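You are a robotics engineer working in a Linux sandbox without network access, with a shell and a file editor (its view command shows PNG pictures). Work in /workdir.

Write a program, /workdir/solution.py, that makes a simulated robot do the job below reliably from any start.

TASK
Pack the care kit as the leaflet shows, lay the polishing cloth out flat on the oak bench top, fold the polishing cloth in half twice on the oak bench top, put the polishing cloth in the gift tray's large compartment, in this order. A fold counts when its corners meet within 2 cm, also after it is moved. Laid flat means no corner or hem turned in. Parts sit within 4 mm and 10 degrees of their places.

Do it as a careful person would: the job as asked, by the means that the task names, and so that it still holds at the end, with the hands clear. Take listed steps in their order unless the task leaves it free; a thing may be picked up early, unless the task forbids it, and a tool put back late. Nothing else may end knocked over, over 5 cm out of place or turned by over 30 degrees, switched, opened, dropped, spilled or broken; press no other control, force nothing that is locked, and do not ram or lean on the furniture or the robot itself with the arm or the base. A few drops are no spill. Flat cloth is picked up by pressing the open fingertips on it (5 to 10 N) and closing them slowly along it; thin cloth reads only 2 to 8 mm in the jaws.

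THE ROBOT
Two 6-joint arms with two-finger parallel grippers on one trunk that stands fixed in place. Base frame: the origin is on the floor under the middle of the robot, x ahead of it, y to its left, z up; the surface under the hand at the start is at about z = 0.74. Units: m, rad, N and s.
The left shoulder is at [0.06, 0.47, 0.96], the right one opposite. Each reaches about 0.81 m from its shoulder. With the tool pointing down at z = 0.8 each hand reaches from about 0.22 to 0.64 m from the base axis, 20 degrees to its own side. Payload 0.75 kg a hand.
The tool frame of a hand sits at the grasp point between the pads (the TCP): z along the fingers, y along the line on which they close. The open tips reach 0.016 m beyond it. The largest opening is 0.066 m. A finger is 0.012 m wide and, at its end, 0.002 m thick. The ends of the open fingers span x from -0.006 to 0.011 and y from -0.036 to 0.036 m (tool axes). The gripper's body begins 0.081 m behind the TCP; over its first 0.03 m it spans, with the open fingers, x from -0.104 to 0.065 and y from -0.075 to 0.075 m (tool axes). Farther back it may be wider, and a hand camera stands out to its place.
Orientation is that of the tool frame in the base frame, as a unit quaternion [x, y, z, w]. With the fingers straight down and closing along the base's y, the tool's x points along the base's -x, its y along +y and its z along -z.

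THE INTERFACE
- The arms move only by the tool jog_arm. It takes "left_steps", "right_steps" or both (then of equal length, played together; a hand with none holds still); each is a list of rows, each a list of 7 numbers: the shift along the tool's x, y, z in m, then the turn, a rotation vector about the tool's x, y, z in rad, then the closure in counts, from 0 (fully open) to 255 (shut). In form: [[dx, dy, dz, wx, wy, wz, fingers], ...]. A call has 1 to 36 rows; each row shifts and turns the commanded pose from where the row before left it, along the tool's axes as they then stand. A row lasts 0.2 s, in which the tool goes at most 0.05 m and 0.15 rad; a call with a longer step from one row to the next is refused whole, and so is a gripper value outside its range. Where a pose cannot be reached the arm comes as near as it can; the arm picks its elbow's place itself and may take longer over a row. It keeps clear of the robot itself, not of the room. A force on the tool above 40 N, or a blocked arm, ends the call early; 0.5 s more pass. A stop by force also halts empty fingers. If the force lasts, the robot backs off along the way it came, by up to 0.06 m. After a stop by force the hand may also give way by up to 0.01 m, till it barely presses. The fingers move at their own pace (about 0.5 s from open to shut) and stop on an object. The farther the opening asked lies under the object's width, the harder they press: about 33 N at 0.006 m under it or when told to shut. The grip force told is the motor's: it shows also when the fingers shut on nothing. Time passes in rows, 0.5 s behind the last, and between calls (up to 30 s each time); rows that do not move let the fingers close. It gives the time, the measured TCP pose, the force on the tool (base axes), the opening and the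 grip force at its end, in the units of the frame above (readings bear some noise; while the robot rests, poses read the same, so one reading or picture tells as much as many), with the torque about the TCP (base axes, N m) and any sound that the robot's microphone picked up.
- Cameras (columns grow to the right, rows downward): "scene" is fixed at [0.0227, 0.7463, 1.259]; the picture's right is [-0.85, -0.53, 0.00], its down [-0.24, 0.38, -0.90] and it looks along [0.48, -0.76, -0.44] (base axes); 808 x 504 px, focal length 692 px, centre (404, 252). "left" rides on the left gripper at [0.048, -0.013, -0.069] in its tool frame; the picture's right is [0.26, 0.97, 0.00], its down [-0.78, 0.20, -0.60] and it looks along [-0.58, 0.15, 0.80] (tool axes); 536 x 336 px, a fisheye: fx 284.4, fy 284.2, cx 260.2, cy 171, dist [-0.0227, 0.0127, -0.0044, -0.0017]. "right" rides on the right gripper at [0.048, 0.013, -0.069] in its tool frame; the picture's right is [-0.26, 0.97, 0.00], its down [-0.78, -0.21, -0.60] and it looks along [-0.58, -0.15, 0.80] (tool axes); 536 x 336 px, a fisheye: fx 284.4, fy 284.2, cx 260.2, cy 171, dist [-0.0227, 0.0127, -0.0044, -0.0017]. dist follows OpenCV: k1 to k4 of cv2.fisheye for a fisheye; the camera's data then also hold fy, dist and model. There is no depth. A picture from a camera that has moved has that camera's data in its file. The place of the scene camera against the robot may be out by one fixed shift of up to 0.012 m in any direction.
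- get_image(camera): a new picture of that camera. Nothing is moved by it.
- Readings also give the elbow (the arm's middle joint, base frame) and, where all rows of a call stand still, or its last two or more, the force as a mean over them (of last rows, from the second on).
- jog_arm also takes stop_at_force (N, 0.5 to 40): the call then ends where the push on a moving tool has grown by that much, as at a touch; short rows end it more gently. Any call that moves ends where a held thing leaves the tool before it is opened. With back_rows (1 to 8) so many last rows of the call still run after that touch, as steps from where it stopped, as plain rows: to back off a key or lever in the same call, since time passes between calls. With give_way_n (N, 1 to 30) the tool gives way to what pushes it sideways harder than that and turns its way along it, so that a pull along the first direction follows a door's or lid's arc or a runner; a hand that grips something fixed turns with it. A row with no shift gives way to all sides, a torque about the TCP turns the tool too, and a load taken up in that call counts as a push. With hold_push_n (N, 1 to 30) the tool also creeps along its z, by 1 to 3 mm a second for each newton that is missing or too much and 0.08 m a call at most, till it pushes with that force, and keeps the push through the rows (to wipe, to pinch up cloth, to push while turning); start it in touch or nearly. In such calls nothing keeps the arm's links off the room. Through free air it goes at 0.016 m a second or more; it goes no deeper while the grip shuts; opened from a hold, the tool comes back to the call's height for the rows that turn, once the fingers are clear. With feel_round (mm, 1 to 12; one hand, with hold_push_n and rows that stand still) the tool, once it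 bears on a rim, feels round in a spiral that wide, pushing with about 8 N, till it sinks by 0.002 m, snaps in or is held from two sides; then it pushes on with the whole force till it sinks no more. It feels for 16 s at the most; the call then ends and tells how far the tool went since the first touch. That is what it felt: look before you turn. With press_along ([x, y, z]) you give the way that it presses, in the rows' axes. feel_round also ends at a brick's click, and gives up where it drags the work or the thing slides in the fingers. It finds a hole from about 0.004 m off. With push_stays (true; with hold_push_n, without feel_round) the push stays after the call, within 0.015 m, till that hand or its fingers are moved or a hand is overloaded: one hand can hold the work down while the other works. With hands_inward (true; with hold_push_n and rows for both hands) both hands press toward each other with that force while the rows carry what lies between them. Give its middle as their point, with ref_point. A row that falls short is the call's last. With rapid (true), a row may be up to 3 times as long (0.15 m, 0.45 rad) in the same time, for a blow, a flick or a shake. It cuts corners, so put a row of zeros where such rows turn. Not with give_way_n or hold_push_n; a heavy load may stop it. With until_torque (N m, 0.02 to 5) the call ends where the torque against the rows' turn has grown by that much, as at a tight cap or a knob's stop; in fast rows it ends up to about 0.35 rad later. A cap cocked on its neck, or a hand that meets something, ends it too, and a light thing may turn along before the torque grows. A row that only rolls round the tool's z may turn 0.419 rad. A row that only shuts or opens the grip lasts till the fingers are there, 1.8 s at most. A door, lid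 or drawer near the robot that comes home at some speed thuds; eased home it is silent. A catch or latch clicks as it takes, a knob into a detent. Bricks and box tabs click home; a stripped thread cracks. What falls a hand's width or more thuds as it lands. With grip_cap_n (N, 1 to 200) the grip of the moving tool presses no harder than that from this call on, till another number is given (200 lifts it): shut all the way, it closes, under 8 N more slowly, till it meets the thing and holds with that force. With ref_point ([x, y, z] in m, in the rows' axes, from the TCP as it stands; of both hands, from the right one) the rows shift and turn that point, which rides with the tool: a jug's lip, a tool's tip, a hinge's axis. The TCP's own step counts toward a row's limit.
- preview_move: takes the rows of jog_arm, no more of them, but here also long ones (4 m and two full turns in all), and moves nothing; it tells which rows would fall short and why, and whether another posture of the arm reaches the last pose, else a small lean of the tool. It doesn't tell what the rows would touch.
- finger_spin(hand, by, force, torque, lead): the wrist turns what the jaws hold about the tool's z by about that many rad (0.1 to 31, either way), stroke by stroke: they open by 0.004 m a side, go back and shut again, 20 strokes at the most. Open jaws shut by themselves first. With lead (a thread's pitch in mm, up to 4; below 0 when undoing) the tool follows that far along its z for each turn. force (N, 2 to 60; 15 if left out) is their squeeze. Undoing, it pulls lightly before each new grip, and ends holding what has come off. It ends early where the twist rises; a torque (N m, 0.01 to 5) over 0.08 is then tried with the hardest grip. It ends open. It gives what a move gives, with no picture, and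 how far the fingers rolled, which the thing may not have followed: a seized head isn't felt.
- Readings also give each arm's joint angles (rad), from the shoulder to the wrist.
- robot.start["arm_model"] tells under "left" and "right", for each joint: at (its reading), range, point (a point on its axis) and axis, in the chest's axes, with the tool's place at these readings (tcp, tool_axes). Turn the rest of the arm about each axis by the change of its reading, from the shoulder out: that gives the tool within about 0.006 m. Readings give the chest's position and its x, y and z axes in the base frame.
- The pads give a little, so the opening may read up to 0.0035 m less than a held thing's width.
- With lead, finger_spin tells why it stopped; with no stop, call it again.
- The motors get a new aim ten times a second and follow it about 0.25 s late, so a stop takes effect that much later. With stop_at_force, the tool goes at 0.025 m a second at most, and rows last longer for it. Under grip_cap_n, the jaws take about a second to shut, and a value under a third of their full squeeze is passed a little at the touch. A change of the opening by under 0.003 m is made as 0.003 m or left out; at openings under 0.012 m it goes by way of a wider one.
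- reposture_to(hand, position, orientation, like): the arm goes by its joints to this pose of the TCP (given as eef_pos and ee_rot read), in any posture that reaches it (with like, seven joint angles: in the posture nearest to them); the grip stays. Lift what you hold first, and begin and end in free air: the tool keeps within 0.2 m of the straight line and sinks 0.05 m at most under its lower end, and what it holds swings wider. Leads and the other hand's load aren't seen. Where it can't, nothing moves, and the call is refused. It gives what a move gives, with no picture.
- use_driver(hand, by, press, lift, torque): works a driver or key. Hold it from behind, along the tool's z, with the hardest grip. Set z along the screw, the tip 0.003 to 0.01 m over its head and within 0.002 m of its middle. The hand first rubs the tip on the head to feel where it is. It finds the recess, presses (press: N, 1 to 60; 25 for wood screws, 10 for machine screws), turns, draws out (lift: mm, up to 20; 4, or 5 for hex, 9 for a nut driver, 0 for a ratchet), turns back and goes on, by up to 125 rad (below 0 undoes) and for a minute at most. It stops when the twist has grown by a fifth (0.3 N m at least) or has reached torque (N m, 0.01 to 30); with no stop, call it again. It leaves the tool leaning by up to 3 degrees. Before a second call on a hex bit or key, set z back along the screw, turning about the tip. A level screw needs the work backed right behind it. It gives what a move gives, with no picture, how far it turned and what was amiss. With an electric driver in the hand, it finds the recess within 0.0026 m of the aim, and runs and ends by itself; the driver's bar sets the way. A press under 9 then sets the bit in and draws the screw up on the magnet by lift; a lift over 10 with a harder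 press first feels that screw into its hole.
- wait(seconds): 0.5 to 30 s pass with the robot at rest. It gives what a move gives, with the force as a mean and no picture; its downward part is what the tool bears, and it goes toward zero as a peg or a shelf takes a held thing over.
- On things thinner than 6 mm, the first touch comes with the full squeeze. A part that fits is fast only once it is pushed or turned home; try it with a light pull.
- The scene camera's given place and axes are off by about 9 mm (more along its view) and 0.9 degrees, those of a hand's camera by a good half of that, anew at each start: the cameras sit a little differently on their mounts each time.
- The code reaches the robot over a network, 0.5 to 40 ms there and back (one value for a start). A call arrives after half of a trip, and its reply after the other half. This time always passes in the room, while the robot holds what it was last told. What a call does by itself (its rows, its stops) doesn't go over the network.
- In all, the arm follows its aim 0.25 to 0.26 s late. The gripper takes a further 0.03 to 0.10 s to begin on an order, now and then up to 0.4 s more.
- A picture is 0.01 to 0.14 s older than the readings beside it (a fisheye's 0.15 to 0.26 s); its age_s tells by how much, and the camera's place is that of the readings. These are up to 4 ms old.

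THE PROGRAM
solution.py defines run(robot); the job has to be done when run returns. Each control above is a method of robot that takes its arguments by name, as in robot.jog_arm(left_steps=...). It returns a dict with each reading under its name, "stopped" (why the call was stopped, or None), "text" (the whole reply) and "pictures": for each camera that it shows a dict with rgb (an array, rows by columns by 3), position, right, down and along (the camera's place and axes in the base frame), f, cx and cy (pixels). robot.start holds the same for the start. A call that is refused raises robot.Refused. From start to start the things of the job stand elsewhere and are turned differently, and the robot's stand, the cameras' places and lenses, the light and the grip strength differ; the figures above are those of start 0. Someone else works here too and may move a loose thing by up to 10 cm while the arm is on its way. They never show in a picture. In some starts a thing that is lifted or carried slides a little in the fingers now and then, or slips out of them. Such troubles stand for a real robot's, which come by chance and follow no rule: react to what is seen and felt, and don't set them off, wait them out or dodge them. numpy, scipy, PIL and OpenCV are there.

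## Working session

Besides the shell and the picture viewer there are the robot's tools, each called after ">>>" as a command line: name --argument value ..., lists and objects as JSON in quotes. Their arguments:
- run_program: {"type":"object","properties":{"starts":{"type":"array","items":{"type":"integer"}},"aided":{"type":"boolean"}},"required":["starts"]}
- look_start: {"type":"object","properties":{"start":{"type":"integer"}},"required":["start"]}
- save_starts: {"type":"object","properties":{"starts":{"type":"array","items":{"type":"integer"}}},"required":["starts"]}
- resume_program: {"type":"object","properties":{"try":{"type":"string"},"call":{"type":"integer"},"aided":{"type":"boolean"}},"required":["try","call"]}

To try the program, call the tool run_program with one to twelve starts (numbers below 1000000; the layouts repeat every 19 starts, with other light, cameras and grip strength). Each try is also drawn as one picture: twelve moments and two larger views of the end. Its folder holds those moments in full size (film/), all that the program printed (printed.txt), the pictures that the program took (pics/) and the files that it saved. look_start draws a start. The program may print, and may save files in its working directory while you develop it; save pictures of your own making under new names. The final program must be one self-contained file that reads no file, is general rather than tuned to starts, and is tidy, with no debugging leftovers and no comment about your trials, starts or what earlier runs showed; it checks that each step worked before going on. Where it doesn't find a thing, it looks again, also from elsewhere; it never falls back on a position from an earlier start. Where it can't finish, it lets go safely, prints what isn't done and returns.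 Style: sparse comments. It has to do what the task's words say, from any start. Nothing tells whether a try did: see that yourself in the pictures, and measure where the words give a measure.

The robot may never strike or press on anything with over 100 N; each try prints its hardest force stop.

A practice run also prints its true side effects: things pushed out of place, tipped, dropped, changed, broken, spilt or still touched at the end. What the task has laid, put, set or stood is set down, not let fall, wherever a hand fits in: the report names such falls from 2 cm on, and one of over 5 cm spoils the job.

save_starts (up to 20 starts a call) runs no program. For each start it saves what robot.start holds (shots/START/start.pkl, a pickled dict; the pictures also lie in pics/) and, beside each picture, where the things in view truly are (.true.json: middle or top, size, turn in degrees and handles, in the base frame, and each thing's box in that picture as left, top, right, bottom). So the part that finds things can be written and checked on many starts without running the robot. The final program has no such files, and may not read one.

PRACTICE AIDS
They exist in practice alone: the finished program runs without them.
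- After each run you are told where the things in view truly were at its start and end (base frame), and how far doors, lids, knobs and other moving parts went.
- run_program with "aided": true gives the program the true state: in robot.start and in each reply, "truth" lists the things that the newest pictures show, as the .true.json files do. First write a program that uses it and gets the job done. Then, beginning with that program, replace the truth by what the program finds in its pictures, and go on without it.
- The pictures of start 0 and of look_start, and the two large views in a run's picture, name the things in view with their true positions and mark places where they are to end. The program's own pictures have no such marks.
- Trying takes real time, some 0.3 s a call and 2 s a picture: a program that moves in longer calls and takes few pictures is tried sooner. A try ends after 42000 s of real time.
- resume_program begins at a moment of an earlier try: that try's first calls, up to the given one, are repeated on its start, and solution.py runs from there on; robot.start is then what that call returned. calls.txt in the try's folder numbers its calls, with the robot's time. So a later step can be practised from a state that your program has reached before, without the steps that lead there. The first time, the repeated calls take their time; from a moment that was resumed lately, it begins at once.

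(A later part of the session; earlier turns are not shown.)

```bash
cd /workdir; cat src/l_*.py src/m_*.py
```

```text
class Hands:
    """The ways in which the hands take hold of cloth."""

    def __init__(self, rig):
        self.rig = rig

    def stances(self, arm, places, yaws, opening, give=0.0, floor=0.0, twist=0.0):
        """Orientations, the best first, with which both fingertips can stand on the bench at the places."""
        options = [(0.5 * k + 1.5 * abs(turn) + abs(lean), yaw + turn, lean) for k, yaw in enumerate(yaws)
                   for turn in np.arange(-give, give + 0.01, 0.2) for lean in np.arange(-0.6, 0.91, 0.1)]
        for _, yaw, lean in sorted(options):
            R = downward(yaw, lean)
            poses = [tip_pose(place, floor + height, R @ rz(-k * twist)) for k, place in enumerate(places)
                     for height in (0.0, 0.03, 0.065)]
            joints = [arm.solve(*pose, 0.008) for pose in poses]
            if all(q is not None and q[4] > 0.12 for q in joints) and all(
                    self.rig.hand_gap(pose, opening, touch=("bench",)) > 0.007 for pose in poses):
                yield R

    def stance(self, *args, **options):
        for found in self.stances(*args, **options):
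            return found
        raise Trouble("the hand has no room at the cloth")

    def side_by_side(self, holds, opening, give):
        """Brings both hands over their places, as upright and as near to their yaws as leaves room between them."""
        def options(arm):
            place, yaw = holds[arm]
            return [(norm(rotvec(downward(yaw).T @ R) * (1, 1, 2)) ** 2, R, [arm.solve(*tip_pose(place, h, R)) for h in (0, 0.065)])
                    for R in self.stances(arm, [place], [yaw], opening, give)]
        first, second = holds
        for a, b in sorted(itertools.product(options(first), options(second)), key=lambda pair: pair[0][0] + pair[1][0]):
            if all(self.rig.apart(first, p, q) > 0.016 for p, q in itertools.product(a[2], b[2])):
                facing = {first: a[1], second: b[1]}
                self.rig.park(second)
                for arm, R in facing.items():
                    self.hover(arm, holds[arm][0], R, 0.05, alone=False)
                return facing
        raise Trouble("the hands have no room side by side")

    def hover(self, arm, place, R, opening=OPEN, floor=0.0, alone=True):
        self.rig.go(arm, arm.solve(*tip_pose(place, floor + 0.065, R)), opening, alone=alone, still=1)

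    def touch(self, arm, place, R, opening, floor=0.0):
        self.rig.move({arm: [tip_pose(place, floor + h, R) for h in (0.05, 0.016)]}, 0.08, opening=opening, trust=1)
        self.rig.move({arm: [tip_pose(place, floor + 0.003, R)]}, 0.04, trust=0)

    def recheck(self, arm, outline):
        if not outline.refresh(self.rig.look(arm)):
            raise Trouble("the cloth has moved")

    @staticmethod
    def rows(arm, steps):
        rows = [arm.row(q, opening) for pose, opening in steps for q in [arm.solve(*pose)] if q is not None]
        if not rows:
            raise Trouble("a pose is out of reach")
        return rows

    def press(self, arm, steps, force):
        """Runs steps of pose and opening while the fingertips bear on the bench."""
        self.rig.push(arm, self.rows(arm, steps), force)

    def gather(self, arm, drift=0 * UP, force=5):
        """Shuts the fingers along the bench, the one toward `drift` staying put."""
        (p, R), opening = arm.aim(), arm.opening
        widths = [opening] * 2 + list(np.linspace(opening, 0, 2 + round(opening / 0.0055))) + [0, 0]
        self.press(arm, [((p + drift * (opening - width) / 2, R), width) for width in widths], force)
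        arm.opening = 0.0

    def pinch(self, arm, drift=0 * UP, force=5):
        """Gathers cloth between the fingers and tries the hold with a short lift."""
        self.gather(arm, drift, force)
        with contextlib.suppress(Stopped):
            self.lift(arm, rise=0.018, still=2)
            return self.holds(arm)
        return False

    @staticmethod
    def holds(arm):
        return arm.opening == 0 and 0.0009 < arm.width < 0.025

    def let_go(self, *arms, opening=0.04, rise=0.07):
        self.rig.grip(arms, opening, 3)
        self.lift(*arms, rise=rise)

    def lift(self, *arms, rise=0.07, **options):
        poses = {arm: (arm.aim()[0] + rise * UP, arm.aim()[1]) for arm in arms}
        self.rig.move({arm: [(p, arm.leaning(p, R, 0.004))] for arm, (p, R) in poses.items()}, 0.12, **options)

    @staticmethod
    def over(arm, place, height, R):
        return tip_pose(place, height, arm.leaning(at(place, BENCH_Z + TIP + height), R))

    def smooth(self, arm, corner, way):
        """Brushes out over a corner that stands up or is turned in, and presses it down."""
        start, end = corner - 0.06 * way, corner - 0.014 * way
        R = self.stance(arm, [start, end], [bearing(way) + k * math.pi / 2 for k in (0, 2, 1, 3)], 0.012, 0.4)
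        self.hover(arm, start, R, 0.012)
        self.rig.move({arm: [tip_pose(start, 0.018, R)]}, 0.08, trust=1)
        self.rig.move({arm: [tip_pose(start + t * (end - start), h, R) for t, h in ((0.1, 0.007), (1, 0.005))]}, 0.05, trust=0)
        self.press(arm, [(tip_pose(end, 0.002, R), 0.012)] * 4, 2)
        self.lift(arm)

    def drag(self, arm, start, end, twist=0.0):
        """Slides the cloth with the fingertips pressed on it."""
        yaw = bearing(start - arm.chain.shoulder) - twist / 2
        R = self.stance(arm, [start, end], [yaw, yaw + math.pi / 2, yaw - math.pi / 2], 0.012, 0.4, twist=twist)
        self.hover(arm, start, R, 0.012)
        self.touch(arm, start, R, 0.012)
        shares = np.r_[0, np.linspace(0, 1, int(norm(end - start) / 0.012) + 3), 1]
        self.press(arm, [(tip_pose(start + t * (end - start), 0.003, R @ rz(-t * twist)), 0.012) for t in shares], 2)
        self.lift(arm)


class Spreader(Hands):
    """Takes the cloth from its basket and lays it out flat beside the tray."""
    AHEAD, PATIENCE = heading(0), 1200

    def __init__(self, rig, tray, bench, basket, side):
        super().__init__(rig)
        self.tray, self.basket, self.side, self.out = tray, basket, side, heading(side * math.pi / 2)
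        self.main = rig.left if side > 0 else rig.right
        self.helper, self.wall, self.front = rig.other(self.main), side * bench.sides[side], bench.front
        self.origin = (max(bench.front, 0.24) + 0.008) * self.AHEAD + (tray.footprint() @ self.out[:2]).max() * self.out
        self.home = self.last_seen = self.spot(0.148, 0.172)
        self.tail, self.deadline = -self.AHEAD, rig.clock + self.PATIENCE

    def spot(self, ahead, aside):
        """A place, measured from where the tray's side meets the bench's front edge."""
        return self.origin + ahead * self.AHEAD + aside * self.out

    def views(self, place, distance=0.4, ways=((0.0, 0.1),)):
        """Pictures of a place, slanted in those of the given ways that the arm can manage."""
        arm, ray, views = self.main, unit([-0.42, 0.05 * self.side, 0.9]), []
        for toward, slant in ways:
            with contextlib.suppress(Trouble):
                q = viewpoint(self.rig, arm, at(place, BENCH_Z), distance, toward, slant, 0.4 * (toward - self.side), ray)
                self.rig.go(arm, q, OPEN, still=1)
                views.append(self.rig.look(arm))
        return views or sweep(self.rig, 0.32)

    def floor(self, place):
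        """The height of what the cloth lies on at a place."""
        return (Tray.FLOOR - BENCH_Z) * (self.tray.compartment_gap(place) > 0)

    def see(self, distance=0.4):
        self.rig.park(self.helper)
        ways, z = ((1.3, 0.45), (0, -0.1), (-1.3, 0.45)), BENCH_Z + 0.002 + self.floor(self.last_seen)
        views = self.views(self.last_seen, distance, ways)
        outline = Outline(views, z)
        if outline.share < 0.04:
            outline = Outline(sweep(self.rig, 0.32), z)
            if outline.share >= 0.04:
                views = self.views(outline.centre, distance, ways)
                outline = Outline(views, z)
        for _ in range(3):
            if len(outline.hidden) > 10:
                views += self.views(outline.hidden[len(outline.hidden) // 2], distance)
                outline = Outline(views, z)
        if outline.share < 0.04:
            raise Trouble("the cloth is nowhere to be seen")
        self.last_seen = outline.centre
        return outline

    def see_basket(self):
        near, facing = self.basket.place, self.basket.yaw
        basket = Basket.find(self.views(near, 0.4, ((1.0, 0.45), (-0.5, 0.2))), near, facing)
        if basket is None:
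            views = sweep(self.rig, 0.38)
            for ahead, aside in itertools.product((0.2, 0.42), (0.2, 0.42)):
                basket = basket or Basket.find(views, self.spot(ahead, aside), facing)
        if basket is None:
            raise Trouble("the basket is nowhere to be seen")
        self.basket, self.rig.room["basket"] = basket, basket.solids()
        return basket

    def move_basket(self, goal):
        """Slides the basket by its near wall; turns it where there is room."""
        def hold(place, yaw):
            return self.over(arm, place - Basket.RIM.mean() * heading(yaw), 0.035, downward(yaw - self.side * math.pi / 2))
        arm = self.main
        for _ in range(5):
            basket = self.see_basket()
            if norm(basket.place - goal.place) < 0.015 and abs(basket.yaw - goal.yaw) < 0.12:
                return
            p, R = hold(basket.place, basket.yaw)
            self.rig.go(arm, arm.solve(p - 0.06 * R[:, 2], R), 0.03)
            self.rig.move({arm: [(p, R)]}, 0.08)
            self.rig.grip([arm], 0.0, 4)
            if self.holds(arm):
                path = []
                for t in np.linspace(0, 1, 7)[1:]:
                    step = Basket(basket.place + t * (goal.place - basket.place), basket.yaw + t * (goal.yaw - basket.yaw))
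                    excess = (step.footprint() @ self.out[:2]).max() + 0.012 - self.wall
                    path.append(hold(step.place - (t < 1) * max(0.0, excess) * self.out, step.yaw))
                with contextlib.suppress(Stopped):
                    self.rig.move({arm: path}, 0.08)
                yaw = bearing(-arm.pose()[1][:, 0]) + self.side * math.pi / 2
                self.basket = Basket(at(arm.tips(), 0) + Basket.RIM.mean() * heading(yaw), yaw)
                self.rig.room["basket"] = self.basket.solids()
            self.rig.grip([arm], 0.024, 3)
            self.lift(arm, rise=0.06)
        raise Trouble("the basket cannot be moved")

    def draw_out(self):
        """Pinches the cloth at the basket's wall and draws it over that wall, so that two corners trail behind."""
        arm, leave = self.main, -self.out
        self.move_basket(Basket(self.spot(0.19, 0.49), 0.0))
        middle, R = self.basket.place - 0.02 * self.AHEAD, downward(bearing(leave), 0.4)
        # The hand backs off as it comes down, or it would stub the corner that hangs below it.
        path = ((0.06, 0.13, 0.4), (0.135, 0.14, 0.4), (0.24, 0.11, 0.5), (0.405, 0.1, 0.65), (0.405, 0.08, 0.65),
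                (0.385, 0.06, 0.65), (0.36, 0.035, 0.6))
        for depth in (0.06, 0.05, 0.04):
            self.hover(arm, middle + depth * leave, R, 0.04, 0.03)
            self.touch(arm, middle + depth * leave, R, 0.04, 0.007)
            if self.pinch(arm):
                self.last_seen, self.tail = middle + 0.3 * leave, -2 * leave
                self.rig.move({arm: [self.over(arm, middle + far * leave, height, downward(bearing(leave), lean))
                                     for far, height, lean in path]}, 0.1)
                self.let_go(arm, rise=0.09)
                return self.see_basket()
            self.let_go(arm)
        raise Trouble("the cloth cannot be pinched in the basket")

    def turn(self, outline, to, by):
        """Slides and turns the cloth under the open fingertips."""
        arm, yaw = self.main, bearing(outline.centre - self.main.chain.shoulder) - by / 2
        self.hover(arm, outline.centre, downward(yaw))
        self.touch(arm, outline.centre, downward(yaw), OPEN)
        count = int(max(abs(by) / 0.09, norm(to - outline.centre) / 0.012)) + 3
        self.press(arm, [(tip_pose(outline.centre + t * (to - outline.centre), 0.003, downward(yaw + t * by)), OPEN)
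                         for t in np.r_[0, np.linspace(0, 1, count), 1]], 3)
        self.lift(arm)
        self.last_seen, self.tail = to, rz(0.8 * by) @ self.tail

    def take_middle(self, place):
        """Pinches the cloth with both fingers on it, at a place or as near to it as there is room."""
        arm, yaw, floor = self.main, -self.side * math.pi / 2, self.floor(place)
        for step, way in itertools.product((0.0, 0.015, 0.03), np.arange(4) * math.pi / 2):
            for R in self.stances(arm, [place + step * heading(way)], [yaw, 0.0], 0.04, 0.8, floor):
                self.hover(arm, place + step * heading(way), R, 0.04, 0.03)
                self.touch(arm, place + step * heading(way), R, 0.04, floor + 0.002)
                if self.pinch(arm):
                    return
                raise Trouble("the cloth cannot be pinched")
        raise Trouble("the hand has no room at the cloth")

    def make_way(self, poses):
        """Moves the helping hand, with its hold on the cloth, as little as leaves the other one room for some poses."""
        arm, rig, joints = self.helper, self.rig, [self.main.solve(*pose) for pose in poses]

        def clear(q):
            return min(rig.apart(arm, q, other) for other in joints) > 0.02 and norm(arm.pose(q)[0] - poses[0][0]) > 0.11
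        if clear(arm.goal):
            return
        options = itertools.product(np.arange(0, 0.15, 0.02), (0.03, 0.05, 0.07, 0.1), (0.4, 0.7, 1.0))
        for aside, height, lean in sorted(options, key=lambda o: math.hypot(o[0], o[1]) + 0.02 * o[2]):
            R = rot(np.cross(self.out, UP) * lean) @ arm.upright()
            path = [(arm.aim()[0] + 0.025 * UP, arm.aim()[1]), self.over(arm, arm.tips() - aside * self.out, height, R)]
            track = arm.track([(p, arm.leaning(p, R, 0.004)) for p, R in path], pieces=6)
            if track and clear(track[-1]) and all(q[4] > 0.1 and rig.arm_gap(arm, q) > 0.015 for q in track[5:]):
                return rig.follow({arm: track}, 0.1)
        raise Trouble("the hands have no room side by side")

    def take_hem(self, arm, outline, place, inward, yaw, least=0.022, alone=True):
        """Pinches a hem with one finger on the cloth and one beside it; `place()` finds the spot in the outline."""
        def middle():
            return outline.hem(place(), -inward) + (bite - opening / 2) * inward
        for bite in least + np.array([0, 0.002, 0.005, 0.009, 0.014]):
            opening = bite + 0.007
            R = rot(np.cross(inward, UP) * 0.03) @ self.stance(arm, [middle()], [yaw], opening, 0.2)
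            if not alone:
                self.make_way([tip_pose(middle(), height, R) for height in (0.0, 0.03, 0.065)])
< truncated lines 276-402 >
...ace) > 0.05:
                    self.move_basket(parked)
                elif (outline.extreme(-self.AHEAD) - self.origin) @ self.AHEAD < -0.004:
                    self.tow(outline, self.clear_place(outline, self.home) + 0.015 * self.AHEAD)
                elif outline.share > 0.88 and outline.curled() and smoothed < 2 - outline.flat():
                    smoothed += 1
                    for corner in outline.curled():
                        self.smooth(self.main, corner, unit(corner - outline.centre))
                elif outline.flat():
                    if norm(self.home - outline.centre - 0.12 * self.side * outline.yaw() * self.AHEAD) < 0.014 and abs(outline.yaw()) < 0.1:
                        return outline
                    if abs(outline.yaw()) > 0.3:
                        self.unroll(outline)
                    else:
                        (self.tow if norm(self.home - outline.centre) > 0.04 else self.turn)(outline, self.home, -outline.yaw())
                elif outline.share > max(0.65, unrolled + 0.02):
                    unrolled, smoothed = outline.share, min(smoothed, 1)
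                    self.unroll(outline)
                else:
                    unrolled, smoothed = 0.0, 0
                    self.open_out(outline)
                failures = 0
            except Trouble:
                failures += 1
                self.recover()
        raise Trouble("the cloth does not lie flat")

    def recover(self):
        """Sets down whatever of the cloth the hands hold and raises them."""
        for arm in (self.helper, self.main):
            with contextlib.suppress(Trouble):
                holders = [a for a in self.rig.arms if self.holds(a)]
                if holders == [arm] and arm.tips()[2] > BENCH_Z + 0.025:
                    self.rig.park(self.rig.other(arm))
                    self.trail() if arm is self.main else self.rig.move(
                        {arm: [self.over(arm, self.spot(0.13, 0.09), height, arm.upright())
                               for height in (max(0.06, arm.tips()[2] - BENCH_Z - 0.05), 0.012)]}, 0.12)
            with contextlib.suppress(Trouble):
                if arm.opening == 0 or arm.tips()[2] < BENCH_Z + 0.05:
                    self.let_go(arm, opening=0.03)


class Folder(Spreader):
    """Folds the flat cloth twice and lays it in the tray."""
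    TWIST, SPAN, INSET = 0.2, 0.04, 0.02

    def axes(self, outline):
        ahead = heading(outline.yaw())
        return ahead, np.cross(UP, ahead) * self.side

    def shift(self, outline, to, tail, slack=0.012):
        """Slides the folded cloth to a place and squares it there, its loose side toward `tail`."""
        for _ in range(4):
            by = round(wrap(bearing(tail) - bearing(self.tail) + outline.yaw()) / (math.pi / 2)) * math.pi / 2 - outline.yaw()
            if norm(to - outline.centre) < slack and abs(by) < 6.5 * slack:
                return outline
            self.turn(outline, to, by)
            outline = self.see(0.25)
        raise Trouble("the cloth does not slide to its place")

    def take_midline(self, outline):
        """Pinches both ends of the line that halves the cloth, a hand at each."""
        rig, helper, main, (ahead, out) = self.rig, self.helper, self.main, self.axes(outline)

        def place(arm):
            way = out if arm is main else -out
            return outline.hem((outline.corner(ahead, way) + outline.corner(-ahead, way)) / 2, way) - (self.INSET if arm is main else 0.02) * way
        facing = self.side_by_side({arm: (place(arm), bearing(out) + self.side * self.TWIST) for arm in (helper, main)}, self.SPAN, 0.2)
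        for arm in facing:
            self.recheck(arm, outline)
        rig.move({arm: [tip_pose(place(arm), h, R) for h in (0.05, 0.016)] for arm, R in facing.items()}, 0.08, opening=self.SPAN, trust=1)
        rig.move({arm: [tip_pose(place(arm), 0.003, R)] for arm, R in facing.items()}, 0.04, trust=0)
        self.press(main, [(main.aim(), self.SPAN)] * 4, 5)
        for arm in facing:
            self.gather(arm)
        self.lift(helper, main, rise=0.02, still=2)
        if not (self.holds(helper) and self.holds(main)):
            self.let_go(helper, main, opening=0.025)
            raise Trouble("the cloth cannot be pinched")

    def first_fold(self, outline):
        """Lets the cloth hang doubled from its middle line, and draws it onto the bench with the fold toward the tray."""
        self.take_midline(outline)
        holds = {arm: (at(arm.tips(), 0), arm.aim()[1]) for arm in self.rig.arms}
        middle, end = at(self.helper.tips() + self.main.tips(), 0) / 2, self.spot(0.155, 0.045)
        start = end + 0.18 * self.out

        def pose(arm, place, height, share, lean=0.0):
            (tips, R), turn = holds[arm], rz(-share * (self.side * math.pi / 2 + outline.yaw()))
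            R = rot(np.cross(self.out, UP) * lean) @ turn @ blend(R, downward(bearing(-R[:, 0])), share)
            return self.over(arm, place + turn @ (tips - middle), height, R)
        up = [(middle, 0.15, 0)] + [(middle + t * (start - middle), 0.16, t) for t in (0.25, 0.5, 0.75, 1)]
        down = [(start + t * (end - start), height, 1, lean) for t, height, lean in
                ((0, 0.134, 0), (0.2, 0.122, 0), (0.38, 0.106, 0.03), (0.6, 0.072, 0.1), (0.78, 0.04, 0.2), (0.91, 0.022, 0.3), (1, 0.014, 0.3))]
        for marks, still in (([(middle, 0.09, 0)], 2), (up, 5), (down, 0)):
            self.rig.move({arm: [pose(arm, *mark) for mark in marks] for arm in holds}, 0.1, still=still)
        self.let_go(*holds, opening=0.025)
        self.last_seen, self.tail = end + 0.07 * self.out, self.out

    def take_fold(self, arm, outline, place, inward):
        """Slips one finger under a folded edge and shuts the jaws."""
        def pose(depth, height, opening=0.04):
            return finger_pose(edge + depth * inward, self.floor(edge) + height, R, opening)
        R = downward(wrap(2 * bearing(inward) + math.pi) / 2, 0.6, bearing(inward))
        for bite in (0.008, 0.013, 0.018):
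            self.hover(arm, outline.hem(place(), -inward), R, 0.04)
            self.recheck(arm, outline)
            edge = outline.hem(place(), -inward)
            if self.rig.hand_gap(pose(-0.014, 0.006), 0.04, ("bench",)) < 0:
                raise Trouble("the hand has no room at the cloth")
            self.rig.move({arm: [pose(-0.014, 0.04), pose(-0.014, 0.014)]}, 0.08, trust=1)
            self.rig.move({arm: [pose(-0.014, 0.001)]}, 0.04, trust=0)
            steps = [(-0.014, 0.04), *np.linspace((-0.014, 0.04), (bite, 0.04), 5),
                     *np.linspace((bite, 0.04), (bite + 0.004, 0), 8)] + [(bite + 0.004, 0)] * 2
            self.press(arm, [(pose(depth, 0.001, width), width) for depth, width in steps], 3)
            if self.holds(arm):
                return
            self.let_go(arm, opening=0.02)
        raise Trouble("the cloth cannot be taken by its fold")

    def take_corners(self, outline, entry):
        """Runs a finger under the strip's raised end and along it to the free corners, and shuts the jaws on both."""
        rig, arm, (ahead, out) = self.rig, self.main, self.axes(outline)
        R = rot(np.cross(UP, out) * 0.45) @ downward(bearing(-out), 0.72, bearing(ahead))
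        rig.go(arm, arm.solve(*finger_pose(outline.corner(-ahead, out), 0.05, R, 0.05)), 0.05, alone=False, still=1)
        outline.refresh(rig.look(arm))
        start, clamp = entry - 0.015 * ahead, outline.corner(-ahead, out) - 0.027 * out + 0.017 * ahead
        with contextlib.suppress(Stopped):
            rig.move({arm: [finger_pose(start, height, R, 0.05) for height in (0.025, 0.014)]}, 0.08, trust=1)
            rig.move({arm: [finger_pose(p, 0.007, R, 0.05) for p in (start, entry + 0.018 * ahead, clamp)]}, 0.04, still=1)
            rig.play({arm: self.rows(arm, [(finger_pose(clamp, 0.007, R, w), w) for w in np.r_[np.linspace(0.05, 0, 10), 0, 0]])})
        if not (self.holds(arm) and self.holds(self.helper)):
            rig.grip([arm], max(arm.opening, 0.02), 3)
            rig.move({arm: [(arm.aim()[0] - 0.05 * R[:, 2], R)]}, 0.05)

    def take_end(self, outline):
        """Takes the strip's near end, with one hand at the fold and one at the free corners."""
        rig, helper, (ahead, out) = self.rig, self.helper, self.axes(outline)
        rig.park(self.main)
        self.take_fold(helper, outline, lambda: outline.corner(-ahead, -out) + 0.014 * ahead, out)
        hold, first, R = at(helper.tips(), 0), helper.aim()[1], downward(bearing(ahead), 0.9, bearing(out))
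        rig.move({helper: [self.over(helper, hold + 0.005 * out, 0.044, R)]}, 0.08, still=1, trust=1)
        rig.move({helper: [self.over(helper, hold + 0.009 * out, 0.055, R)]}, 0.08, still=1)
        for _ in range(3):
            if self.holds(helper) and not self.holds(self.main):
                self.take_corners(outline, outline.hem(hold + 0.042 * out, -ahead))
        if not (self.holds(helper) and self.holds(self.main)):
            rig.move({helper: [self.over(helper, hold, 0.012, first)]}, 0.08)
            self.let_go(helper, opening=0.02)
            raise Trouble("the strip's end cannot be taken")

    def second_fold(self, outline):
        """Turns the strip's near end over onto its far one, which the lift draws into the reach of both hands."""
        outline = self.shift(outline, self.spot(0.475 - self.origin[0], 0.146), self.out)
        rig, helper, main, before, (ahead, out) = self.rig, self.helper, self.main, copy.copy(outline), self.axes(outline)
        corner, hem = before.corner(ahead, out), unit(before.corner(ahead, -out) - before.corner(ahead, out))
        self.take_end(outline)
        goals = {helper: corner + (0.026 + min(0.093, norm(main.tips() - helper.tips()))) * hem, main: corner + 0.026 * hem}

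        def facing(arm, share):
            def curve(*values):
                return np.interp(share, (0.1, 0.3, 0.5, 1), values)
            if arm is main:
                R = downward(bearing(-out), curve(0.7, 0.3, 0, -0.7), bearing(ahead))
                return rot(np.cross(UP, out) * curve(0.2, 0.15, 0.3, 0.3)) @ R
            R = downward(0, curve(0.9, 0.75, 0.55, 0.55), bearing(self.out))
            return rz(-0.3 * self.side * share) @ R @ rz(self.side * min(1.9, 2.5 * share))

        def raised(arm, far, height, share):
            top = goals[arm] + (max(self.front + 0.062, 0.29) - goals[arm][0]) * ahead
            return self.over(arm, arm.tips() + far * (top - arm.tips()), height, facing(arm, share))

        def swung(arm, turn):
            radius = 0.117 - 0.012 * math.sin(turn)
            place = moved(goals[arm] + (radius * math.cos(turn) - 0.14) * ahead)
            return self.over(arm, place, 0.013 + radius * math.sin(turn), facing(arm, 1 - turn / math.pi))
        rig.move({arm: [raised(arm, *mark) for mark in ((0.2, 0.053, 0.1), (0.7, 0.12, 0.3), (1, 0.175, 0.5))] for arm in goals}, 0.1, still=2)
        for turns in ((1.5, 1.0), (0.65, 0.3, 0.0)):
            moved = before.slide([rig.look(arm) for arm in goals], ahead, 0.07, 0.23)
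            rig.move({arm: [swung(arm, turn) for turn in turns] for arm in goals}, 0.1, still=1)
        rig.play({arm: self.rows(arm, [((p + (arm is main) * R[:, 1] * np.sign(R[2, 1]) * w / 2, R), w) for w in (0.009, 0.018)])
                  for arm in goals for p, R in [arm.aim()]}, trust=0)
        rig.move({arm: [(p + far * (1 if arm is main else 0.3) * ahead + rise * UP, R)
                        for far, rise in ((0.015, 0.004), (0.032, 0.012), (0.036, 0.06))]
                  for arm in goals for p, R in [arm.aim()]}, 0.05)
        self.last_seen, self.tail = moved(before.centre + 0.07 * ahead), unit(ahead + out)

    def stow(self, outline):
        """Turns the packet's last fold toward the tray, and draws it by that fold into the large compartment."""
        find_tray(self.rig, self.tray, self.main)
        if not self.floor(outline.centre - 0.04 * self.out):
            outline = self.shift(outline, self.spot(0.125, 0.235), self.out - self.AHEAD, 0.04)
        arm, (ahead, out) = self.helper if self.floor(outline.centre - 0.04 * self.out) else self.main, self.axes(outline)
        self.take_fold(arm, outline, lambda: outline.centre - 0.07 * out, out)
        middle, inward = at(self.tray.world([-0.042, 0, 0]), 0), -rz(self.tray.yaw) @ self.out
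        start, first, last = at(arm.tips(), 0), arm.aim()[1], downward(self.tray.yaw)
        self.last_seen = middle = middle + (start - outline.centre) @ ahead * heading(self.tray.yaw)
        marks = [(start + 0.02 * inward, 0.04, 0.2)] + [
            (middle + far * inward, height, share) for far, height, share in ((-0.14, 0.065, 0.6), (-0.06, 0.065, 1), (0.028, 0.05, 1))
            if far > (start - middle) @ inward + 0.02] + [(middle + 0.058 * inward, 0.016, 1)]
        self.rig.move({arm: [self.over(arm, place, height, blend(first, last, t)) for place, height, t in marks]}, 0.1, trust=1)
        self.let_go(arm, opening=0.03, rise=0.09)

    def pat(self, outline):
        """Pats down the loose corners of the packet in the tray."""
        arm, (ahead, out) = self.main, self.axes(outline)
        corner, way = outline.corner(-ahead, out), unit(out - ahead)
        R = self.stance(arm, [corner - 0.016 * way], [bearing(way) + k * math.pi for k in (1, 0)], 0.006, 0.4, 0.014)
        self.hover(arm, corner - 0.026 * way, R, 0.006)
        self.rig.move({arm: [tip_pose(corner - 0.026 * way, 0.04, R)]}, 0.08, trust=1, still=1)
        self.rig.move({arm: [tip_pose(corner - inset * way, h, R) for inset, h in ((0.018, 0.022), (0.016, 0.008))]}, 0.04, trust=0, still=10)
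        self.lift(arm)

    def finish(self):
        """Looks at the cloth after each step and does what its shape calls for; an uneven fold is opened out again."""
        attempts, patted, self.last_seen = 0, False, self.see_basket().place
        for _ in range(16):
            try:
                outline, slack = attempts and self.see(0.25), 0.002 * (attempts - 1)
                if outline and outline.folded(2, slack + 0.012) and self.floor(outline.centre):
                    if self.tray.compartment_gap(outline.points) < -0.01:
                        self.stow(outline)
                    elif patted:
                        return
                    else:
                        patted = True
                        self.pat(outline)
                elif outline and outline.folded(2, slack):
                    self.stow(outline)
                elif outline and outline.folded(1, slack):
                    self.second_fold(outline)
                else:
                    attempts, patted = attempts + 1, False
                    self.first_fold(self.spread())
            except Trouble:
                self.recover()
                if self.rig.clock > self.deadline:
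                    raise
        raise Trouble("the cloth's folds do not come out even")
```

```bash
cd /workdir; sed -n 272,405p src/l_folder.py
```

```text
            opening = bite + 0.007
            R = rot(np.cross(inward, UP) * 0.03) @ self.stance(arm, [middle()], [yaw], opening, 0.2)
            if not alone:
                self.make_way([tip_pose(middle(), height, R) for height in (0.0, 0.03, 0.065)])
            self.hover(arm, middle(), R, 0.05, alone=alone)
            if not outline.refresh(self.rig.look(arm)) and alone:
                raise Trouble("the cloth has moved")
            self.touch(arm, middle(), R, opening)
            if self.pinch(arm, inward):
                return
            self.let_go(arm, opening=0.02, rise=0.03)
        raise Trouble("the cloth's hem cannot be pinched")

    def trail(self):
        """Lets the cloth hang from one hand and draws it out along the bench, away from the robot."""
        arm, start, end = self.main, self.spot(0.04, 0.12), self.spot(0.34, 0.22)
        here, R = arm.tips(), downward(bearing(end - start) - self.side * math.pi / 2)
        self.rig.move({arm: [self.over(arm, here, 0.2, arm.aim()[1]), self.over(arm, here, 0.42, arm.upright())]}, 0.18)
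        self.rig.follow({arm: [arm.solve(*self.over(arm, start, 0.4, R))]}, 0.15, still=3)
        self.rig.move({arm: [self.over(arm, start + (end - start) * share, height, R)
                             for share, height in ((0, 0.28), (0.75, 0.06), (1, 0.035), (1, 0.012))]}, 0.15)
        self.let_go(arm)
        self.last_seen, self.tail = end + 0.14 * unit(start - end), unit(start - end)

    def lay(self, width):
        """Lets the cloth hang between both hands and draws it onto the bench toward the robot."""
        a, b = (at(arm.tips(), 0) for arm in (self.helper, self.main))
        reach = max(x for x in np.arange(0, 0.33, 0.005) if norm(self.spot(x, 0.07) - at(self.helper.chain.shoulder, 0)) < 0.745)
        far, near = self.spot(reach, 0.07 + width / 2), self.spot(max(-0.025, reach - 0.3), 0.09 + width / 2)
        turn, up, down = wrap(bearing(self.out) - bearing(b - a)), {}, {}
        for arm, sign in ((self.helper, -1), (self.main, 1)):
            def pose(place, height, share=1.0, lean=0.0):
                spin = np.clip(turn, arm.goal[5] - 2.4, arm.goal[5] + 2.4)
                R = rot(np.cross(UP, sign * unit(b - a)) * 0.2) @ arm.upright()
                return self.over(arm, place, height, ry(lean) @ rz(share * spin) @ blend(arm.aim()[1], R, min(1.0, 2 * share)))
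            up[arm] = []
            for t in np.linspace(0, 1, 6):
                half = sign * (t * width + (1 - t) * max(norm(b - a), 0.16)) / 2 * heading(bearing(b - a) + t * turn)
                middle = a + unit(b - a) * max(norm(b - a), 0.16) / 2
                up[arm].append(pose((1 - t) * middle + t * (far - 0.1 * self.AHEAD) + half, min(0.32, 0.1 + 0.7 * t), t))
            up[arm].append(pose(far + half, 0.3))
            down[arm] = [pose(far + (near - far) * share + half, height, 1, 0.2 * lean) for share, height, lean in
                         ((0, 0.255, 0), (0.36, 0.15, 0), (0.72, 0.05, 0.7), (1, 0.03, 1), (1, 0.01, 1))]
        self.rig.move(up, 0.15, still=3)
        self.rig.move(down, 0.15)
        self.let_go(*down, opening=0.03)
        self.last_seen, self.tail = near + 0.12 * self.AHEAD, -self.AHEAD
        outline = self.see()
        self.tow(outline, outline.centre + (self.spot(0.36, 0) - outline.extreme(self.AHEAD)) @ self.AHEAD * self.AHEAD, -outline.yaw())

    def tow(self, outline, to, by=0.0):
        """Slides the cloth's middle to a place, pulling where the cloth swings round by about the angle wanted."""
        way, length = unit(to - outline.centre), norm(to - outline.centre)
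        arms = outline.inside(0.035) - outline.centre
        arms = arms[arms @ way > 0.45 * (arms @ way).max()]
        radii, before = np.linalg.norm(arms, axis=1), np.arctan2(np.cross(way, arms)[:, 2], arms @ way)
        turns = 2 * np.arctan(np.tan(before / 2) * np.exp(-length * radii / (radii ** 2 + 0.013 * outline.share))) - before
        best = np.argmin(np.abs(turns - by) - 1.5 * arms @ way)
        self.drag(self.main, outline.centre + arms[best], to + rz(turns[best]) @ arms[best], turns[best])
        self.last_seen, self.tail = to, rz(turns[best]) @ self.tail

    def clear_place(self, outline, to, by=0.0):
        """The nearest place for the cloth's middle that keeps it on the bench and off the tray when turned."""
        points = to + np.vstack([(outline.points - outline.centre) @ rz(t * by).T for t in (0.5, 0.75, 1)]) - self.origin
        return to + max(0.0, 0.002 - (points @ self.AHEAD).min()) * self.AHEAD + max(0.0, 0.02 - (points @ self.out).min()) * self.out

    def unroll(self, outline):
        """Draws the cloth away from where it falls short, which rolls out what is tucked under it."""
        ahead, aside = outline.shortfall()[1] @ np.column_stack([self.AHEAD, self.out])
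        legs = [self.spot(0.185 - 0.04 * np.sign(ahead), 0.41), self.home + 0.005 * self.AHEAD]
        if aside > 0:
            legs = [self.spot(0.185 + 0.03 * np.sign(ahead), 0.41), self.spot(0.195 - 0.03 * np.sign(ahead), 0.19)]
        self.tow(outline, legs[0], -outline.yaw())
        outline = self.see()
        self.tow(outline, self.clear_place(outline, legs[1], -outline.yaw()), -outline.yaw())

    def grips(self, outline):
        """The two corners, the helping hand's first, that most likely end one hem; None if there are no such."""
        def chance(pair):
            return pair[0].chance(self.tail) * pair[1].chance(self.tail) * (1 + outline.is_hem(*pair))
        pair = max((p for p in itertools.combinations(outline.corners, 2)
                    if 0.08 < norm(p[0].place - p[1].place) < 0.295 and chance(p) > 0.3), key=chance, default=None)
        return pair[::-1] if pair and np.cross(pair[0].spoke, pair[1].spoke)[2] * self.side > 0 else pair

    def open_out(self, outline):
        """Hangs the cloth from the best hold that its outline offers, and lays it down again."""
        for k in range(8):
            pair = self.grips(outline)
            if pair is None:
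                break
            first, second = pair
            self.tail = 2 * unit(first.spoke + second.spoke)
            ahead, aside = (first.place - self.origin) @ np.column_stack([self.AHEAD, self.out])
            by = wrap(bearing(self.out + 0.25 * self.AHEAD) - bearing(second.place - first.place))
            if 0.005 < ahead < 0.11 + 0.01 * k and 0.015 < aside < 0.085 + 0.01 * k and abs(by) < 0.45:
                return self.lay(self.take_pair(outline, first, second))
            by *= abs(by) > 0.35
            if outline.share > 0.62 and by:
                there = self.spot(0.19, 0.4 if (outline.centre - self.origin) @ self.out < 0.3 else 0.19)
                self.tow(outline, self.clear_place(outline, there, np.clip(by, -0.7, 0.7)), by)
            else:
                self.turn(outline, self.clear_place(outline, self.spot(0.05, 0.06) - rz(by) @ first.spoke, by), 1.1 * by)
            outline = self.see()
        place, inward = outline.straight_edge(sorted(outline.corners, key=lambda c: -c.chance(self.tail))[:2])
        self.take_hem(self.main, outline, lambda: place, inward, wrap(2 * bearing(inward) + math.pi) / 2, least=0.031)
        return self.trail()

    def take_pair(self, outline, first, second):
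        """Takes a hem at both its corners; gives how far apart the hands may go."""
        width = np.clip(norm(second.place - first.place) + 0.015, 0.23, 0.268) if outline.is_hem(first, second) else 0.268
        for arm, corner, other in ((self.helper, first, second), (self.main, second, first)):
            toward, inset = unit(other.place - corner.place), 0.02 if corner.angle > 1.25 else 0.028
            along = unit(max(corner.legs, key=lambda leg: leg @ toward) + 0.4 * toward)
            inward = np.cross(along, UP) * np.sign(np.cross(along, UP) @ sum(corner.legs))
            place = functools.partial(outline.beside, corner, inset * along)
            self.take_hem(arm, outline, place, inward, bearing(along), alone=arm is self.helper)
            width -= inset
        return width

    def spread(self):
        """Works the cloth until it lies flat, squarely in front of both hands."""
        parked, unrolled, smoothed, failures = Basket(self.spot(0.47, 0.45), 0.0), 0.0, 0, 0
        while self.rig.clock < self.deadline:
            outline = self.see()
            try:
                if outline.covers(self.basket.place) or outline.overlap(self.basket) > 0.5:
                    self.draw_out()
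                elif failures % 3 == 2 or max(outline.overlap(self.basket), outline.overlap(self.tray)) > 0.02:
                    self.take_middle((outline.extreme(heading(failures)) + outline.centre) / 2)
                    self.trail()
                elif norm(self.basket.place - parked.place) > 0.05:
                    self.move_basket(parked)
                elif (outline.extreme(-self.AHEAD) - self.origin) @ self.AHEAD < -0.004:
                    self.tow(outline, self.clear_place(outline, self.home) + 0.015 * self.AHEAD)
```

```bash
cd /workdir; cat src/k_*.py src/n_*.py; cat dev/x_cloth.py; cat dev/sum.sh; ls runs | tail -30
```

```text
class Corner:
    """A point of the cloth's outline that may be one of its own corners."""

    def __init__(self, outline, index):
        def along(a, b):
            return outline.points[(index + np.arange(a, b, np.sign(b))) % len(outline.points)]

        def blur(a, b):
            return sample(outline.blur, outline.PLAN.cells(along(a, b))).mean()
        self.index, self.place, self.spoke = index, outline.points[index], outline.points[index] - outline.centre
        self.legs = [unit(along(12 * s, 22 * s).mean(0) - along(2 * s, 9 * s).mean(0)) for s in (1, -1)]
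        self.angle, self.blur = angle(*self.legs), blur(-5, 5) + 0.23 * max(blur(3, 25), blur(-3, -25))

    def chance(self, tail):
        """Own corners tend to be square, to lie flat, to stand far out and to trail behind."""
        odds = math.exp(1.25 * unit(self.spoke) @ tail + 16 * norm(self.spoke) - 2.5 * abs(self.angle - 1.5) - 300 * self.blur - 0.3)
        return odds / (1 + odds)


class Outline:
    """The cloth as seen from above. Where the views disagree on its edge (`blur`), it is off the bench."""
    SIDE = 0.28
    PLAN = Plan((0.1, -0.8), (1.0, 0.8), 0.002)

    def __init__(self, views, z=BENCH_Z + 0.002):
        self.z = z
        cloth, ground, seen = np.any([self.classify(view) for view in views], 0)
        self.blur = cv2.distanceTransform(morph(cloth, cv2.MORPH_CLOSE, 2).astype(np.uint8), cv2.DIST_L2, 3) * self.PLAN.cell
        self.trace(cloth & ~ground)
        self.hidden = self.PLAN.xy[morph(self.mask, cv2.MORPH_DILATE, 2) & ~seen]

    def classify(self, view):
        colours, seen = self.PLAN.lay(view, self.z)
        seen &= np.linalg.norm(self.PLAN.xy - view.c[:2], axis=-1) < 1.6 * (view.c[2] - self.z)
        return seen & is_cloth(colours), seen & (is_wood(colours) | is_tray(colours)), seen

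    def trace(self, mask):
        mask = largest(morph(morph(mask, cv2.MORPH_CLOSE, 2), cv2.MORPH_OPEN, 1))
        self.mask = ndimage.binary_fill_holes(mask)
        self.share, self.corners = self.mask.sum() * (self.PLAN.cell / self.SIDE) ** 2, []
        if self.share < 0.04:
            return
        self.centre = at(self.PLAN.xy[self.mask].mean(0), 0)
        ring = cv2.findContours(self.mask.astype(np.uint8), cv2.RETR_EXTERNAL, cv2.CHAIN_APPROX_NONE)[0][0][:, 0]
        ring = ndimage.gaussian_filter1d(self.PLAN.places(ring), 0.8, axis=0, mode="wrap")
        run = np.r_[0, np.cumsum(np.linalg.norm(np.diff(ring, axis=0), axis=1))]
        marks = np.arange(0, run[-1], self.PLAN.cell)
        self.points = np.column_stack([np.interp(marks, run, ring[:, 0]), np.interp(marks, run, ring[:, 1]), 0 * marks])
        before, after = unit(self.points - np.roll(self.points, 12, 0)), unit(np.roll(self.points, -12, 0) - self.points)
        bend = np.arctan2(np.cross(before, after)[:, 2], (before * after).sum(1))
        bend *= np.sign(bend.sum())
        peaks = (bend > 0.65) & (bend == ndimage.maximum_filter1d(bend, 25, mode="wrap"))
        self.corners = [Corner(self, i) for i in np.flatnonzero(peaks)]

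    def refresh(self, view):
        """Takes a close picture's word for what it shows; tells whether the cloth is still where it was."""
        cloth, ground, _ = self.classify(view)
        changed = (cloth & ~self.mask) | (ground & self.mask)
        self.trace(cloth | (self.mask & ~ground))
        return self.share >= 0.04 and not morph(changed, cv2.MORPH_OPEN, 9).any()

    def extreme(self, direction):
        return self.points[np.argmax(self.points @ direction)]

    def inside(self, margin):
        """Places on the cloth that keep a margin from its edge, or as much of one as there is."""
        depth = cv2.distanceTransform(self.mask.astype(np.uint8), cv2.DIST_L2, 5) * self.PLAN.cell
        places = self.PLAN.xy[depth >= min(margin, 0.7 * depth.max())]
        return np.column_stack([places, np.zeros(len(places))])

    def covers(self, place):
        return sample(self.mask.astype(np.float32), self.PLAN.cells(place)) > 0.5

    def overlap(self, thing):
        return self.mask[self.PLAN.fill(thing.footprint())].mean()

    def hem(self, place, outward):
        """Where the cloth ends on the line through a place."""
        line = at(place, 0) + np.arange(-0.08, 0.08, 0.001)[:, None] * outward
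        inside = self.covers(line)
        if not inside.any():
            raise Trouble("the cloth's hem is not where it was")
        return line[inside][-1]

    def corner(self, a, b):
        """Where the edges that face two directions meet."""
        tip = self.extreme(a + b)
        return self.hem(tip - 0.025 * b, a) @ a * a + self.hem(tip - 0.025 * a, b) @ b * b

    def beside(self, corner, offset):
        """The place at an offset from a corner that may have slid a little since it was seen."""
        alike = [c for c in self.corners if norm(c.place - corner.place) < 0.03 and abs(c.angle - corner.angle) < 0.5]
        return min(alike, key=lambda c: norm(c.place - corner.place), default=corner).place + offset

    def is_hem(self, a, b):
        """Whether one whole hem runs straight between two corners."""
        across, (i, j) = np.cross(UP, unit(b.place - a.place)), sorted((a.index, b.index))
        off = np.abs((self.points - a.place) @ across)
        bulge = min(off[i:j].max(), np.r_[off[j:], off[:i]].max())
        return bulge < 0.025 and 0.19 < norm(b.place - a.place) < 0.295 and min(a.angle, b.angle) > 0.75

    def straight_edge(self, corners):
        """A place well along the longest straight edge that leaves one of the corners, and the way inward there."""
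        def run(index, sense):
            line = self.points[(index + sense * np.arange(3, 76)) % len(self.points)]
            count = max(n for n in range(1, len(line)) if np.abs(np.cross(line[:n] - line[0], unit(line[n] - line[0]))).max() < 0.004)
            return line[:count + 1]
        line = max((run(k, sense) for k in [c.index for c in corners] or [0] for sense in (1, -1)), key=len)
        inward = np.cross(UP, unit(line[-1] - line[0]))
        return line[-len(line) // 8], inward * np.sign(inward @ (self.centre - line[-1]))

    def yaw(self):
        return wrap(4 * math.radians(cv2.minAreaRect((self.points[:, :2] * 1000).astype(np.float32))[2])) / 4

    def square(self):
        """The corners that the cloth would have if it lay quite flat."""
        middle, _, degrees = cv2.minAreaRect((self.points[:, :2] * 1000).astype(np.float32))
        return np.array([at(corner, 0) for corner in rectangle(np.array(middle) / 1000, math.radians(degrees), self.SIDE / 2)])

    def misses(self, places):
        outside = cv2.distanceTransform((~self.mask).astype(np.uint8), cv2.DIST_L2, 5) * self.PLAN.cell
        return sample(outside, self.PLAN.cells(places))

    def shortfall(self):
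        """How far the cloth falls short of a full square at worst, and toward which side."""
        rim = np.linspace(self.square(), np.roll(self.square(), 1, 0), 12, endpoint=False).reshape(-1, 3)
        misses = self.misses(rim)
        return misses.max(), unit(rim[np.argmax(misses)] - self.centre)

    def curled(self):
        """Those corners of the full square at which the cloth falls short or stands up."""
        def blur(corner):
            return sample(self.blur, self.PLAN.cells(self.points[np.argsort(np.linalg.norm(self.points - corner, axis=1))[:20]])).max()
        return [corner for corner in self.square() if self.misses(corner) > 0.0145 or blur(corner) > 0.005]

    def flat(self):
        square = sum(c.angle < 1.95 for c in self.corners) == len(self.corners) == 4
        return square and self.share > 0.915 and self.shortfall()[0] < 0.02

    def folded(self, times, slack=0.0):
        """Whether the cloth has the size that one or two even folds give it."""
        sides = np.sort(cv2.minAreaRect((self.points[:, :2] * 1000).astype(np.float32))[1]) / 1000
        usual = (0.145, 0.283) if times == 1 else (0.146, 0.155)
        return np.abs(sides - usual).max() < 0.008 + 0.002 * times + slack and abs(self.share - 0.5 ** times) < 0.027 + 4 * slack

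    def slide(self, views, outward, depth, farthest):
        """Finds how the cloth's end toward `outward` has slid inward; gives the map from old places to new."""
        end = self.points @ outward > self.extreme(outward) @ outward - depth
        normal = np.cross(UP, unit(np.roll(self.points, -3, 0) - np.roll(self.points, 3, 0)))[end][::2]
        points = self.points[end][::2]
        normal *= np.sign(((points - self.centre) * normal).sum())
        cloth, ground, _ = np.any([self.classify(view) for view in views], 0)
        field, middle = cv2.GaussianBlur(np.where(ground, -1, cloth).astype(np.float32), (0, 0), 2), points.mean(0)

        def fit(turn, shifts):
            inner, outer = (sample(field, self.PLAN.cells((points + s * normal - middle) @ rz(turn).T + middle + shifts[:, None]))
                            for s in (-0.003, 0.005))
            scores = (np.minimum(inner, -outer).clip(0) + inner.clip(None, 0)).sum(1)
            return scores.max(), turn, shifts[np.argmax(scores)]
        turn, shift = 0.0, -farthest / 2 * outward
        for along, aside, sway, step in ((farthest / 2, 0.06, 0.4, 0.004), (0.005, 0.005, 0.035, 0.001)):
            shifts = np.array([shift + a * outward + b * np.cross(UP, outward)
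                               for a in np.arange(-along, along, step) for b in np.arange(-aside, aside, step)])
            score, turn, shift = max(fit(turn + t, shifts) for t in np.arange(-sway, sway, 7 * step))
        if score < 6:
            raise Trouble("the cloth's far hem is out of sight")
        return lambda p: rz(turn) @ (p - middle) + middle + shift


class Job:
    """The steps of the task."""

    def __init__(self, rig):
        self.rig, self.folder = rig, None
        self.tray, views = survey(rig)
        self.bench = Bench(views, self.tray)
        rig.room.update(self.bench.solids)
        self.basket = self.find_basket(views)
        rig.room["basket"] = self.basket.solids()
        self.side = 1 if self.basket.place[1] > self.tray.place[1] else -1
        self.packer = Packer(rig, self.tray, self.bench, rig.right if self.side > 0 else rig.left)
        self.packer.review(views)

    def find_basket(self, views):
        for ahead in (0.38, 0.32, 0.35):
            cloth = Outline(views[-12:], BENCH_Z + 0.02)
            basket = Basket.find(views, cloth.centre) if cloth.share >= 0.04 else None
            if basket:
                return basket
            views = sweep(self.rig, ahead)
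        raise Trouble("the basket with the cloth was not found")

    def fold(self):
        self.folder = Folder(self.rig, self.tray, self.bench, self.basket, self.side)
        self.folder.finish()

    def tidy(self):
        self.folder.move_basket(self.basket)

    def clear_hands(self):
            self.packer.free_hand()
            if self.folder:
                self.folder.recover()
        for arm in self.rig.arms:
            with contextlib.suppress(Trouble):
                self.rig.park(arm)


def run(robot):
    try:
        job = Job(Rig(robot))
    except Exception as error:
        print("Nothing is done:", error)
        return
    for name, step in (("packing the care kit", job.packer.pack), ("folding the cloth and putting it in the tray", job.fold),
                       ("putting the basket back", job.tidy), ("the last check of the care kit", job.packer.pack)):
        try:
            step()
        except Exception as error:
            print(f"Not done: {name} ({error})")
        job.clear_hands()
import sys; sys.path[:0]=['/workdir/dev']
from tracer import *
import glob
trace(Folder,'see see_basket draw_out take_middle trail lay turn tow open_out spread recover take_hem take_midline first_fold take_end second_fold take_fold stow smooth pat shift take_corners move_basket finish',saving=('see',))
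_see=Folder.see
def see(s,*a,**k):
    if G.rec.clock>LIMIT and G.rec.tag in ('spread','open_out'): raise SystemError('time')
    o=_see(s,*a,**k); t=G.ctx.pop('after',None)
    if t:
        (pairs if t=='F1' else f2)(t); z=np.sort(cv2.minAreaRect((o.points[:,:2]*1000).astype(np.float32))[1]); ok=o.folded(1 if t=='F1' else 2,.012*(t=='IN'))
        log('size' if ok else 'CHECK',z.round().astype(int).tolist(),'%.2f'%o.share,'gap %d'%(1000*s.tray.compartment_gap(o.points)) if t=='IN' else '')
    return o
Folder.see=see; LIMIT=700
for n,t in dict(first_fold='F1',second_fold='F2',stow='IN',pat='IN').items():
    def w(fn,t=t):
        def g(*a): fn(*a); G.ctx['after']=t
        return g
    setattr(Folder,n,w(getattr(Folder,n)))
def C(): return np.array(truth('polishing cloth')['own_corners'])+G.off
_pinch=Folder.pinch
def pinch(s,arm,*a):
    r=_pinch(s,arm,*a); s.rig.look(arm); c=C()-arm.tips(); log('pinch',arm.side,r,'%.1f'%(arm.width*1000),mm(min(c,key=norm))); return r
Folder.pinch=pinch
_grip=Rig.grip
def grip(s,arms,*a,**k):
    if G.rec.tag in ('first_fold','second_fold'): s.look(s.right); log('release',*[mm(x.tips()-[0,0,.74]) for x in arms],cloth())
    _grip(s,arms,*a,**k)
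Rig.grip=grip
_play=Rig.play
def play(s,rows,*a,**k):
    if G.rec.tag=='second_fold' and len(rows)==2 and len(rows[s.left])==2: s.look(s.right); log('release',*[mm(x.tips()-[0,0,.74]) for x in rows],cloth())
    _play(s,rows,*a,**k)
Rig.play=play
_tm=Folder.take_midline
def tm(s,o): _tm(s,o); s.rig.look(s.main); log('pinched')
Folder.take_midline=tm
def at_state(robot,run):
    d='%s_start%d'%(run,start_no()); t=robot.start['clock']
    N=[int(re.search(r'state(\d+)',p).group(1)) for p in glob.glob('/workdir/runs/%s/state*.pkl'%d)]
    T=[(int(l.split()[0]),float(l.split()[1])) for l in open('/workdir/runs/%s/calls.txt'%d) if l[0].isdigit()]
    return resume(robot,d,min((abs(c-t),n) for n,c in T if n in N)[1])
def pairs(t='F1'):
    c=C(); b=min(([c[0]-c[1],c[3]-c[2]],[c[0]-c[3],c[1]-c[2]]),key=lambda r:max(map(norm,r))); log(t,mm(b)); return max(map(norm,b))
def f2(t='F2'):
    c=C(); c=c[np.argsort(c[:,2])]; d=max(norm((a-b)[:2]) for a in c for b in c); log(t,mm(c[1:]-c[0]),mm(d),mm(max(norm(a-b) for a in c for b in c))); return d
def setup(robot):
    rig=Rig(begin(robot)); tray,bench,basket=cached(rig)
    rig.room['parts']=[Solid(tray.pocket(n)+UP*h/2,np.eye(3),(0,0,h/2),rad) for n,rad,h in zip(Tray.POCKETS,(.01,.022,.015,.025,.01),(.064,.048,.076,.046,.064))]
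    f=Folder(rig,tray,bench,basket,-1); G.ctx=dict(f=f,home=basket,quiet=('basket','walls')); f.last_seen=basket.place
    return f
def variant():
    n=int(open('/workdir/tmp/n').read()); open('/workdir/tmp/n','w').write(str(n+1)); return eval(open('/workdir/tmp/v').read())[n]
#MAIN
@guarded
def run(robot):
    setup(robot).finish()
for d in /workdir/runs/$1; do echo -n "${d##*start}: "; grep -E " (draw_out|trail|lay|turn|tow|spread|recover|smooth)@| (F1|F2|IN|TROUBLE|EXC|near|CHECK) " $d/log.txt | grep -v "near .* [23]$" | sed 's/, /,/g' | awk '/RAISED/{sub(/@.*/,"",$3); printf "!%s ",$3; next} /spread@/{printf "FLAT%s(%s,t%s) ",substr($NF,2),$1,$2; next} /@/{sub(/@.*/,"",$3); printf "%s%s ",($3=="turn"?"u":$3=="tow"?"w":$3),substr($NF,3); next} {$2=""; printf "{%s} ",substr($0,1,75)}'; echo; done
111_start0
111_start10
111_start11
111_start12
111_start13
111_start14
111_start15
111_start16
111_start17
111_start3
111_start4
111_start7
112_start100
112_start101
112_start102
112_start103
112_start104
112_start105
113_start1
113_start11
113_start15
113_start16
113_start17
113_start18
113_start2
113_start5
113_start6
113_start7
113_start8
113_start9
```

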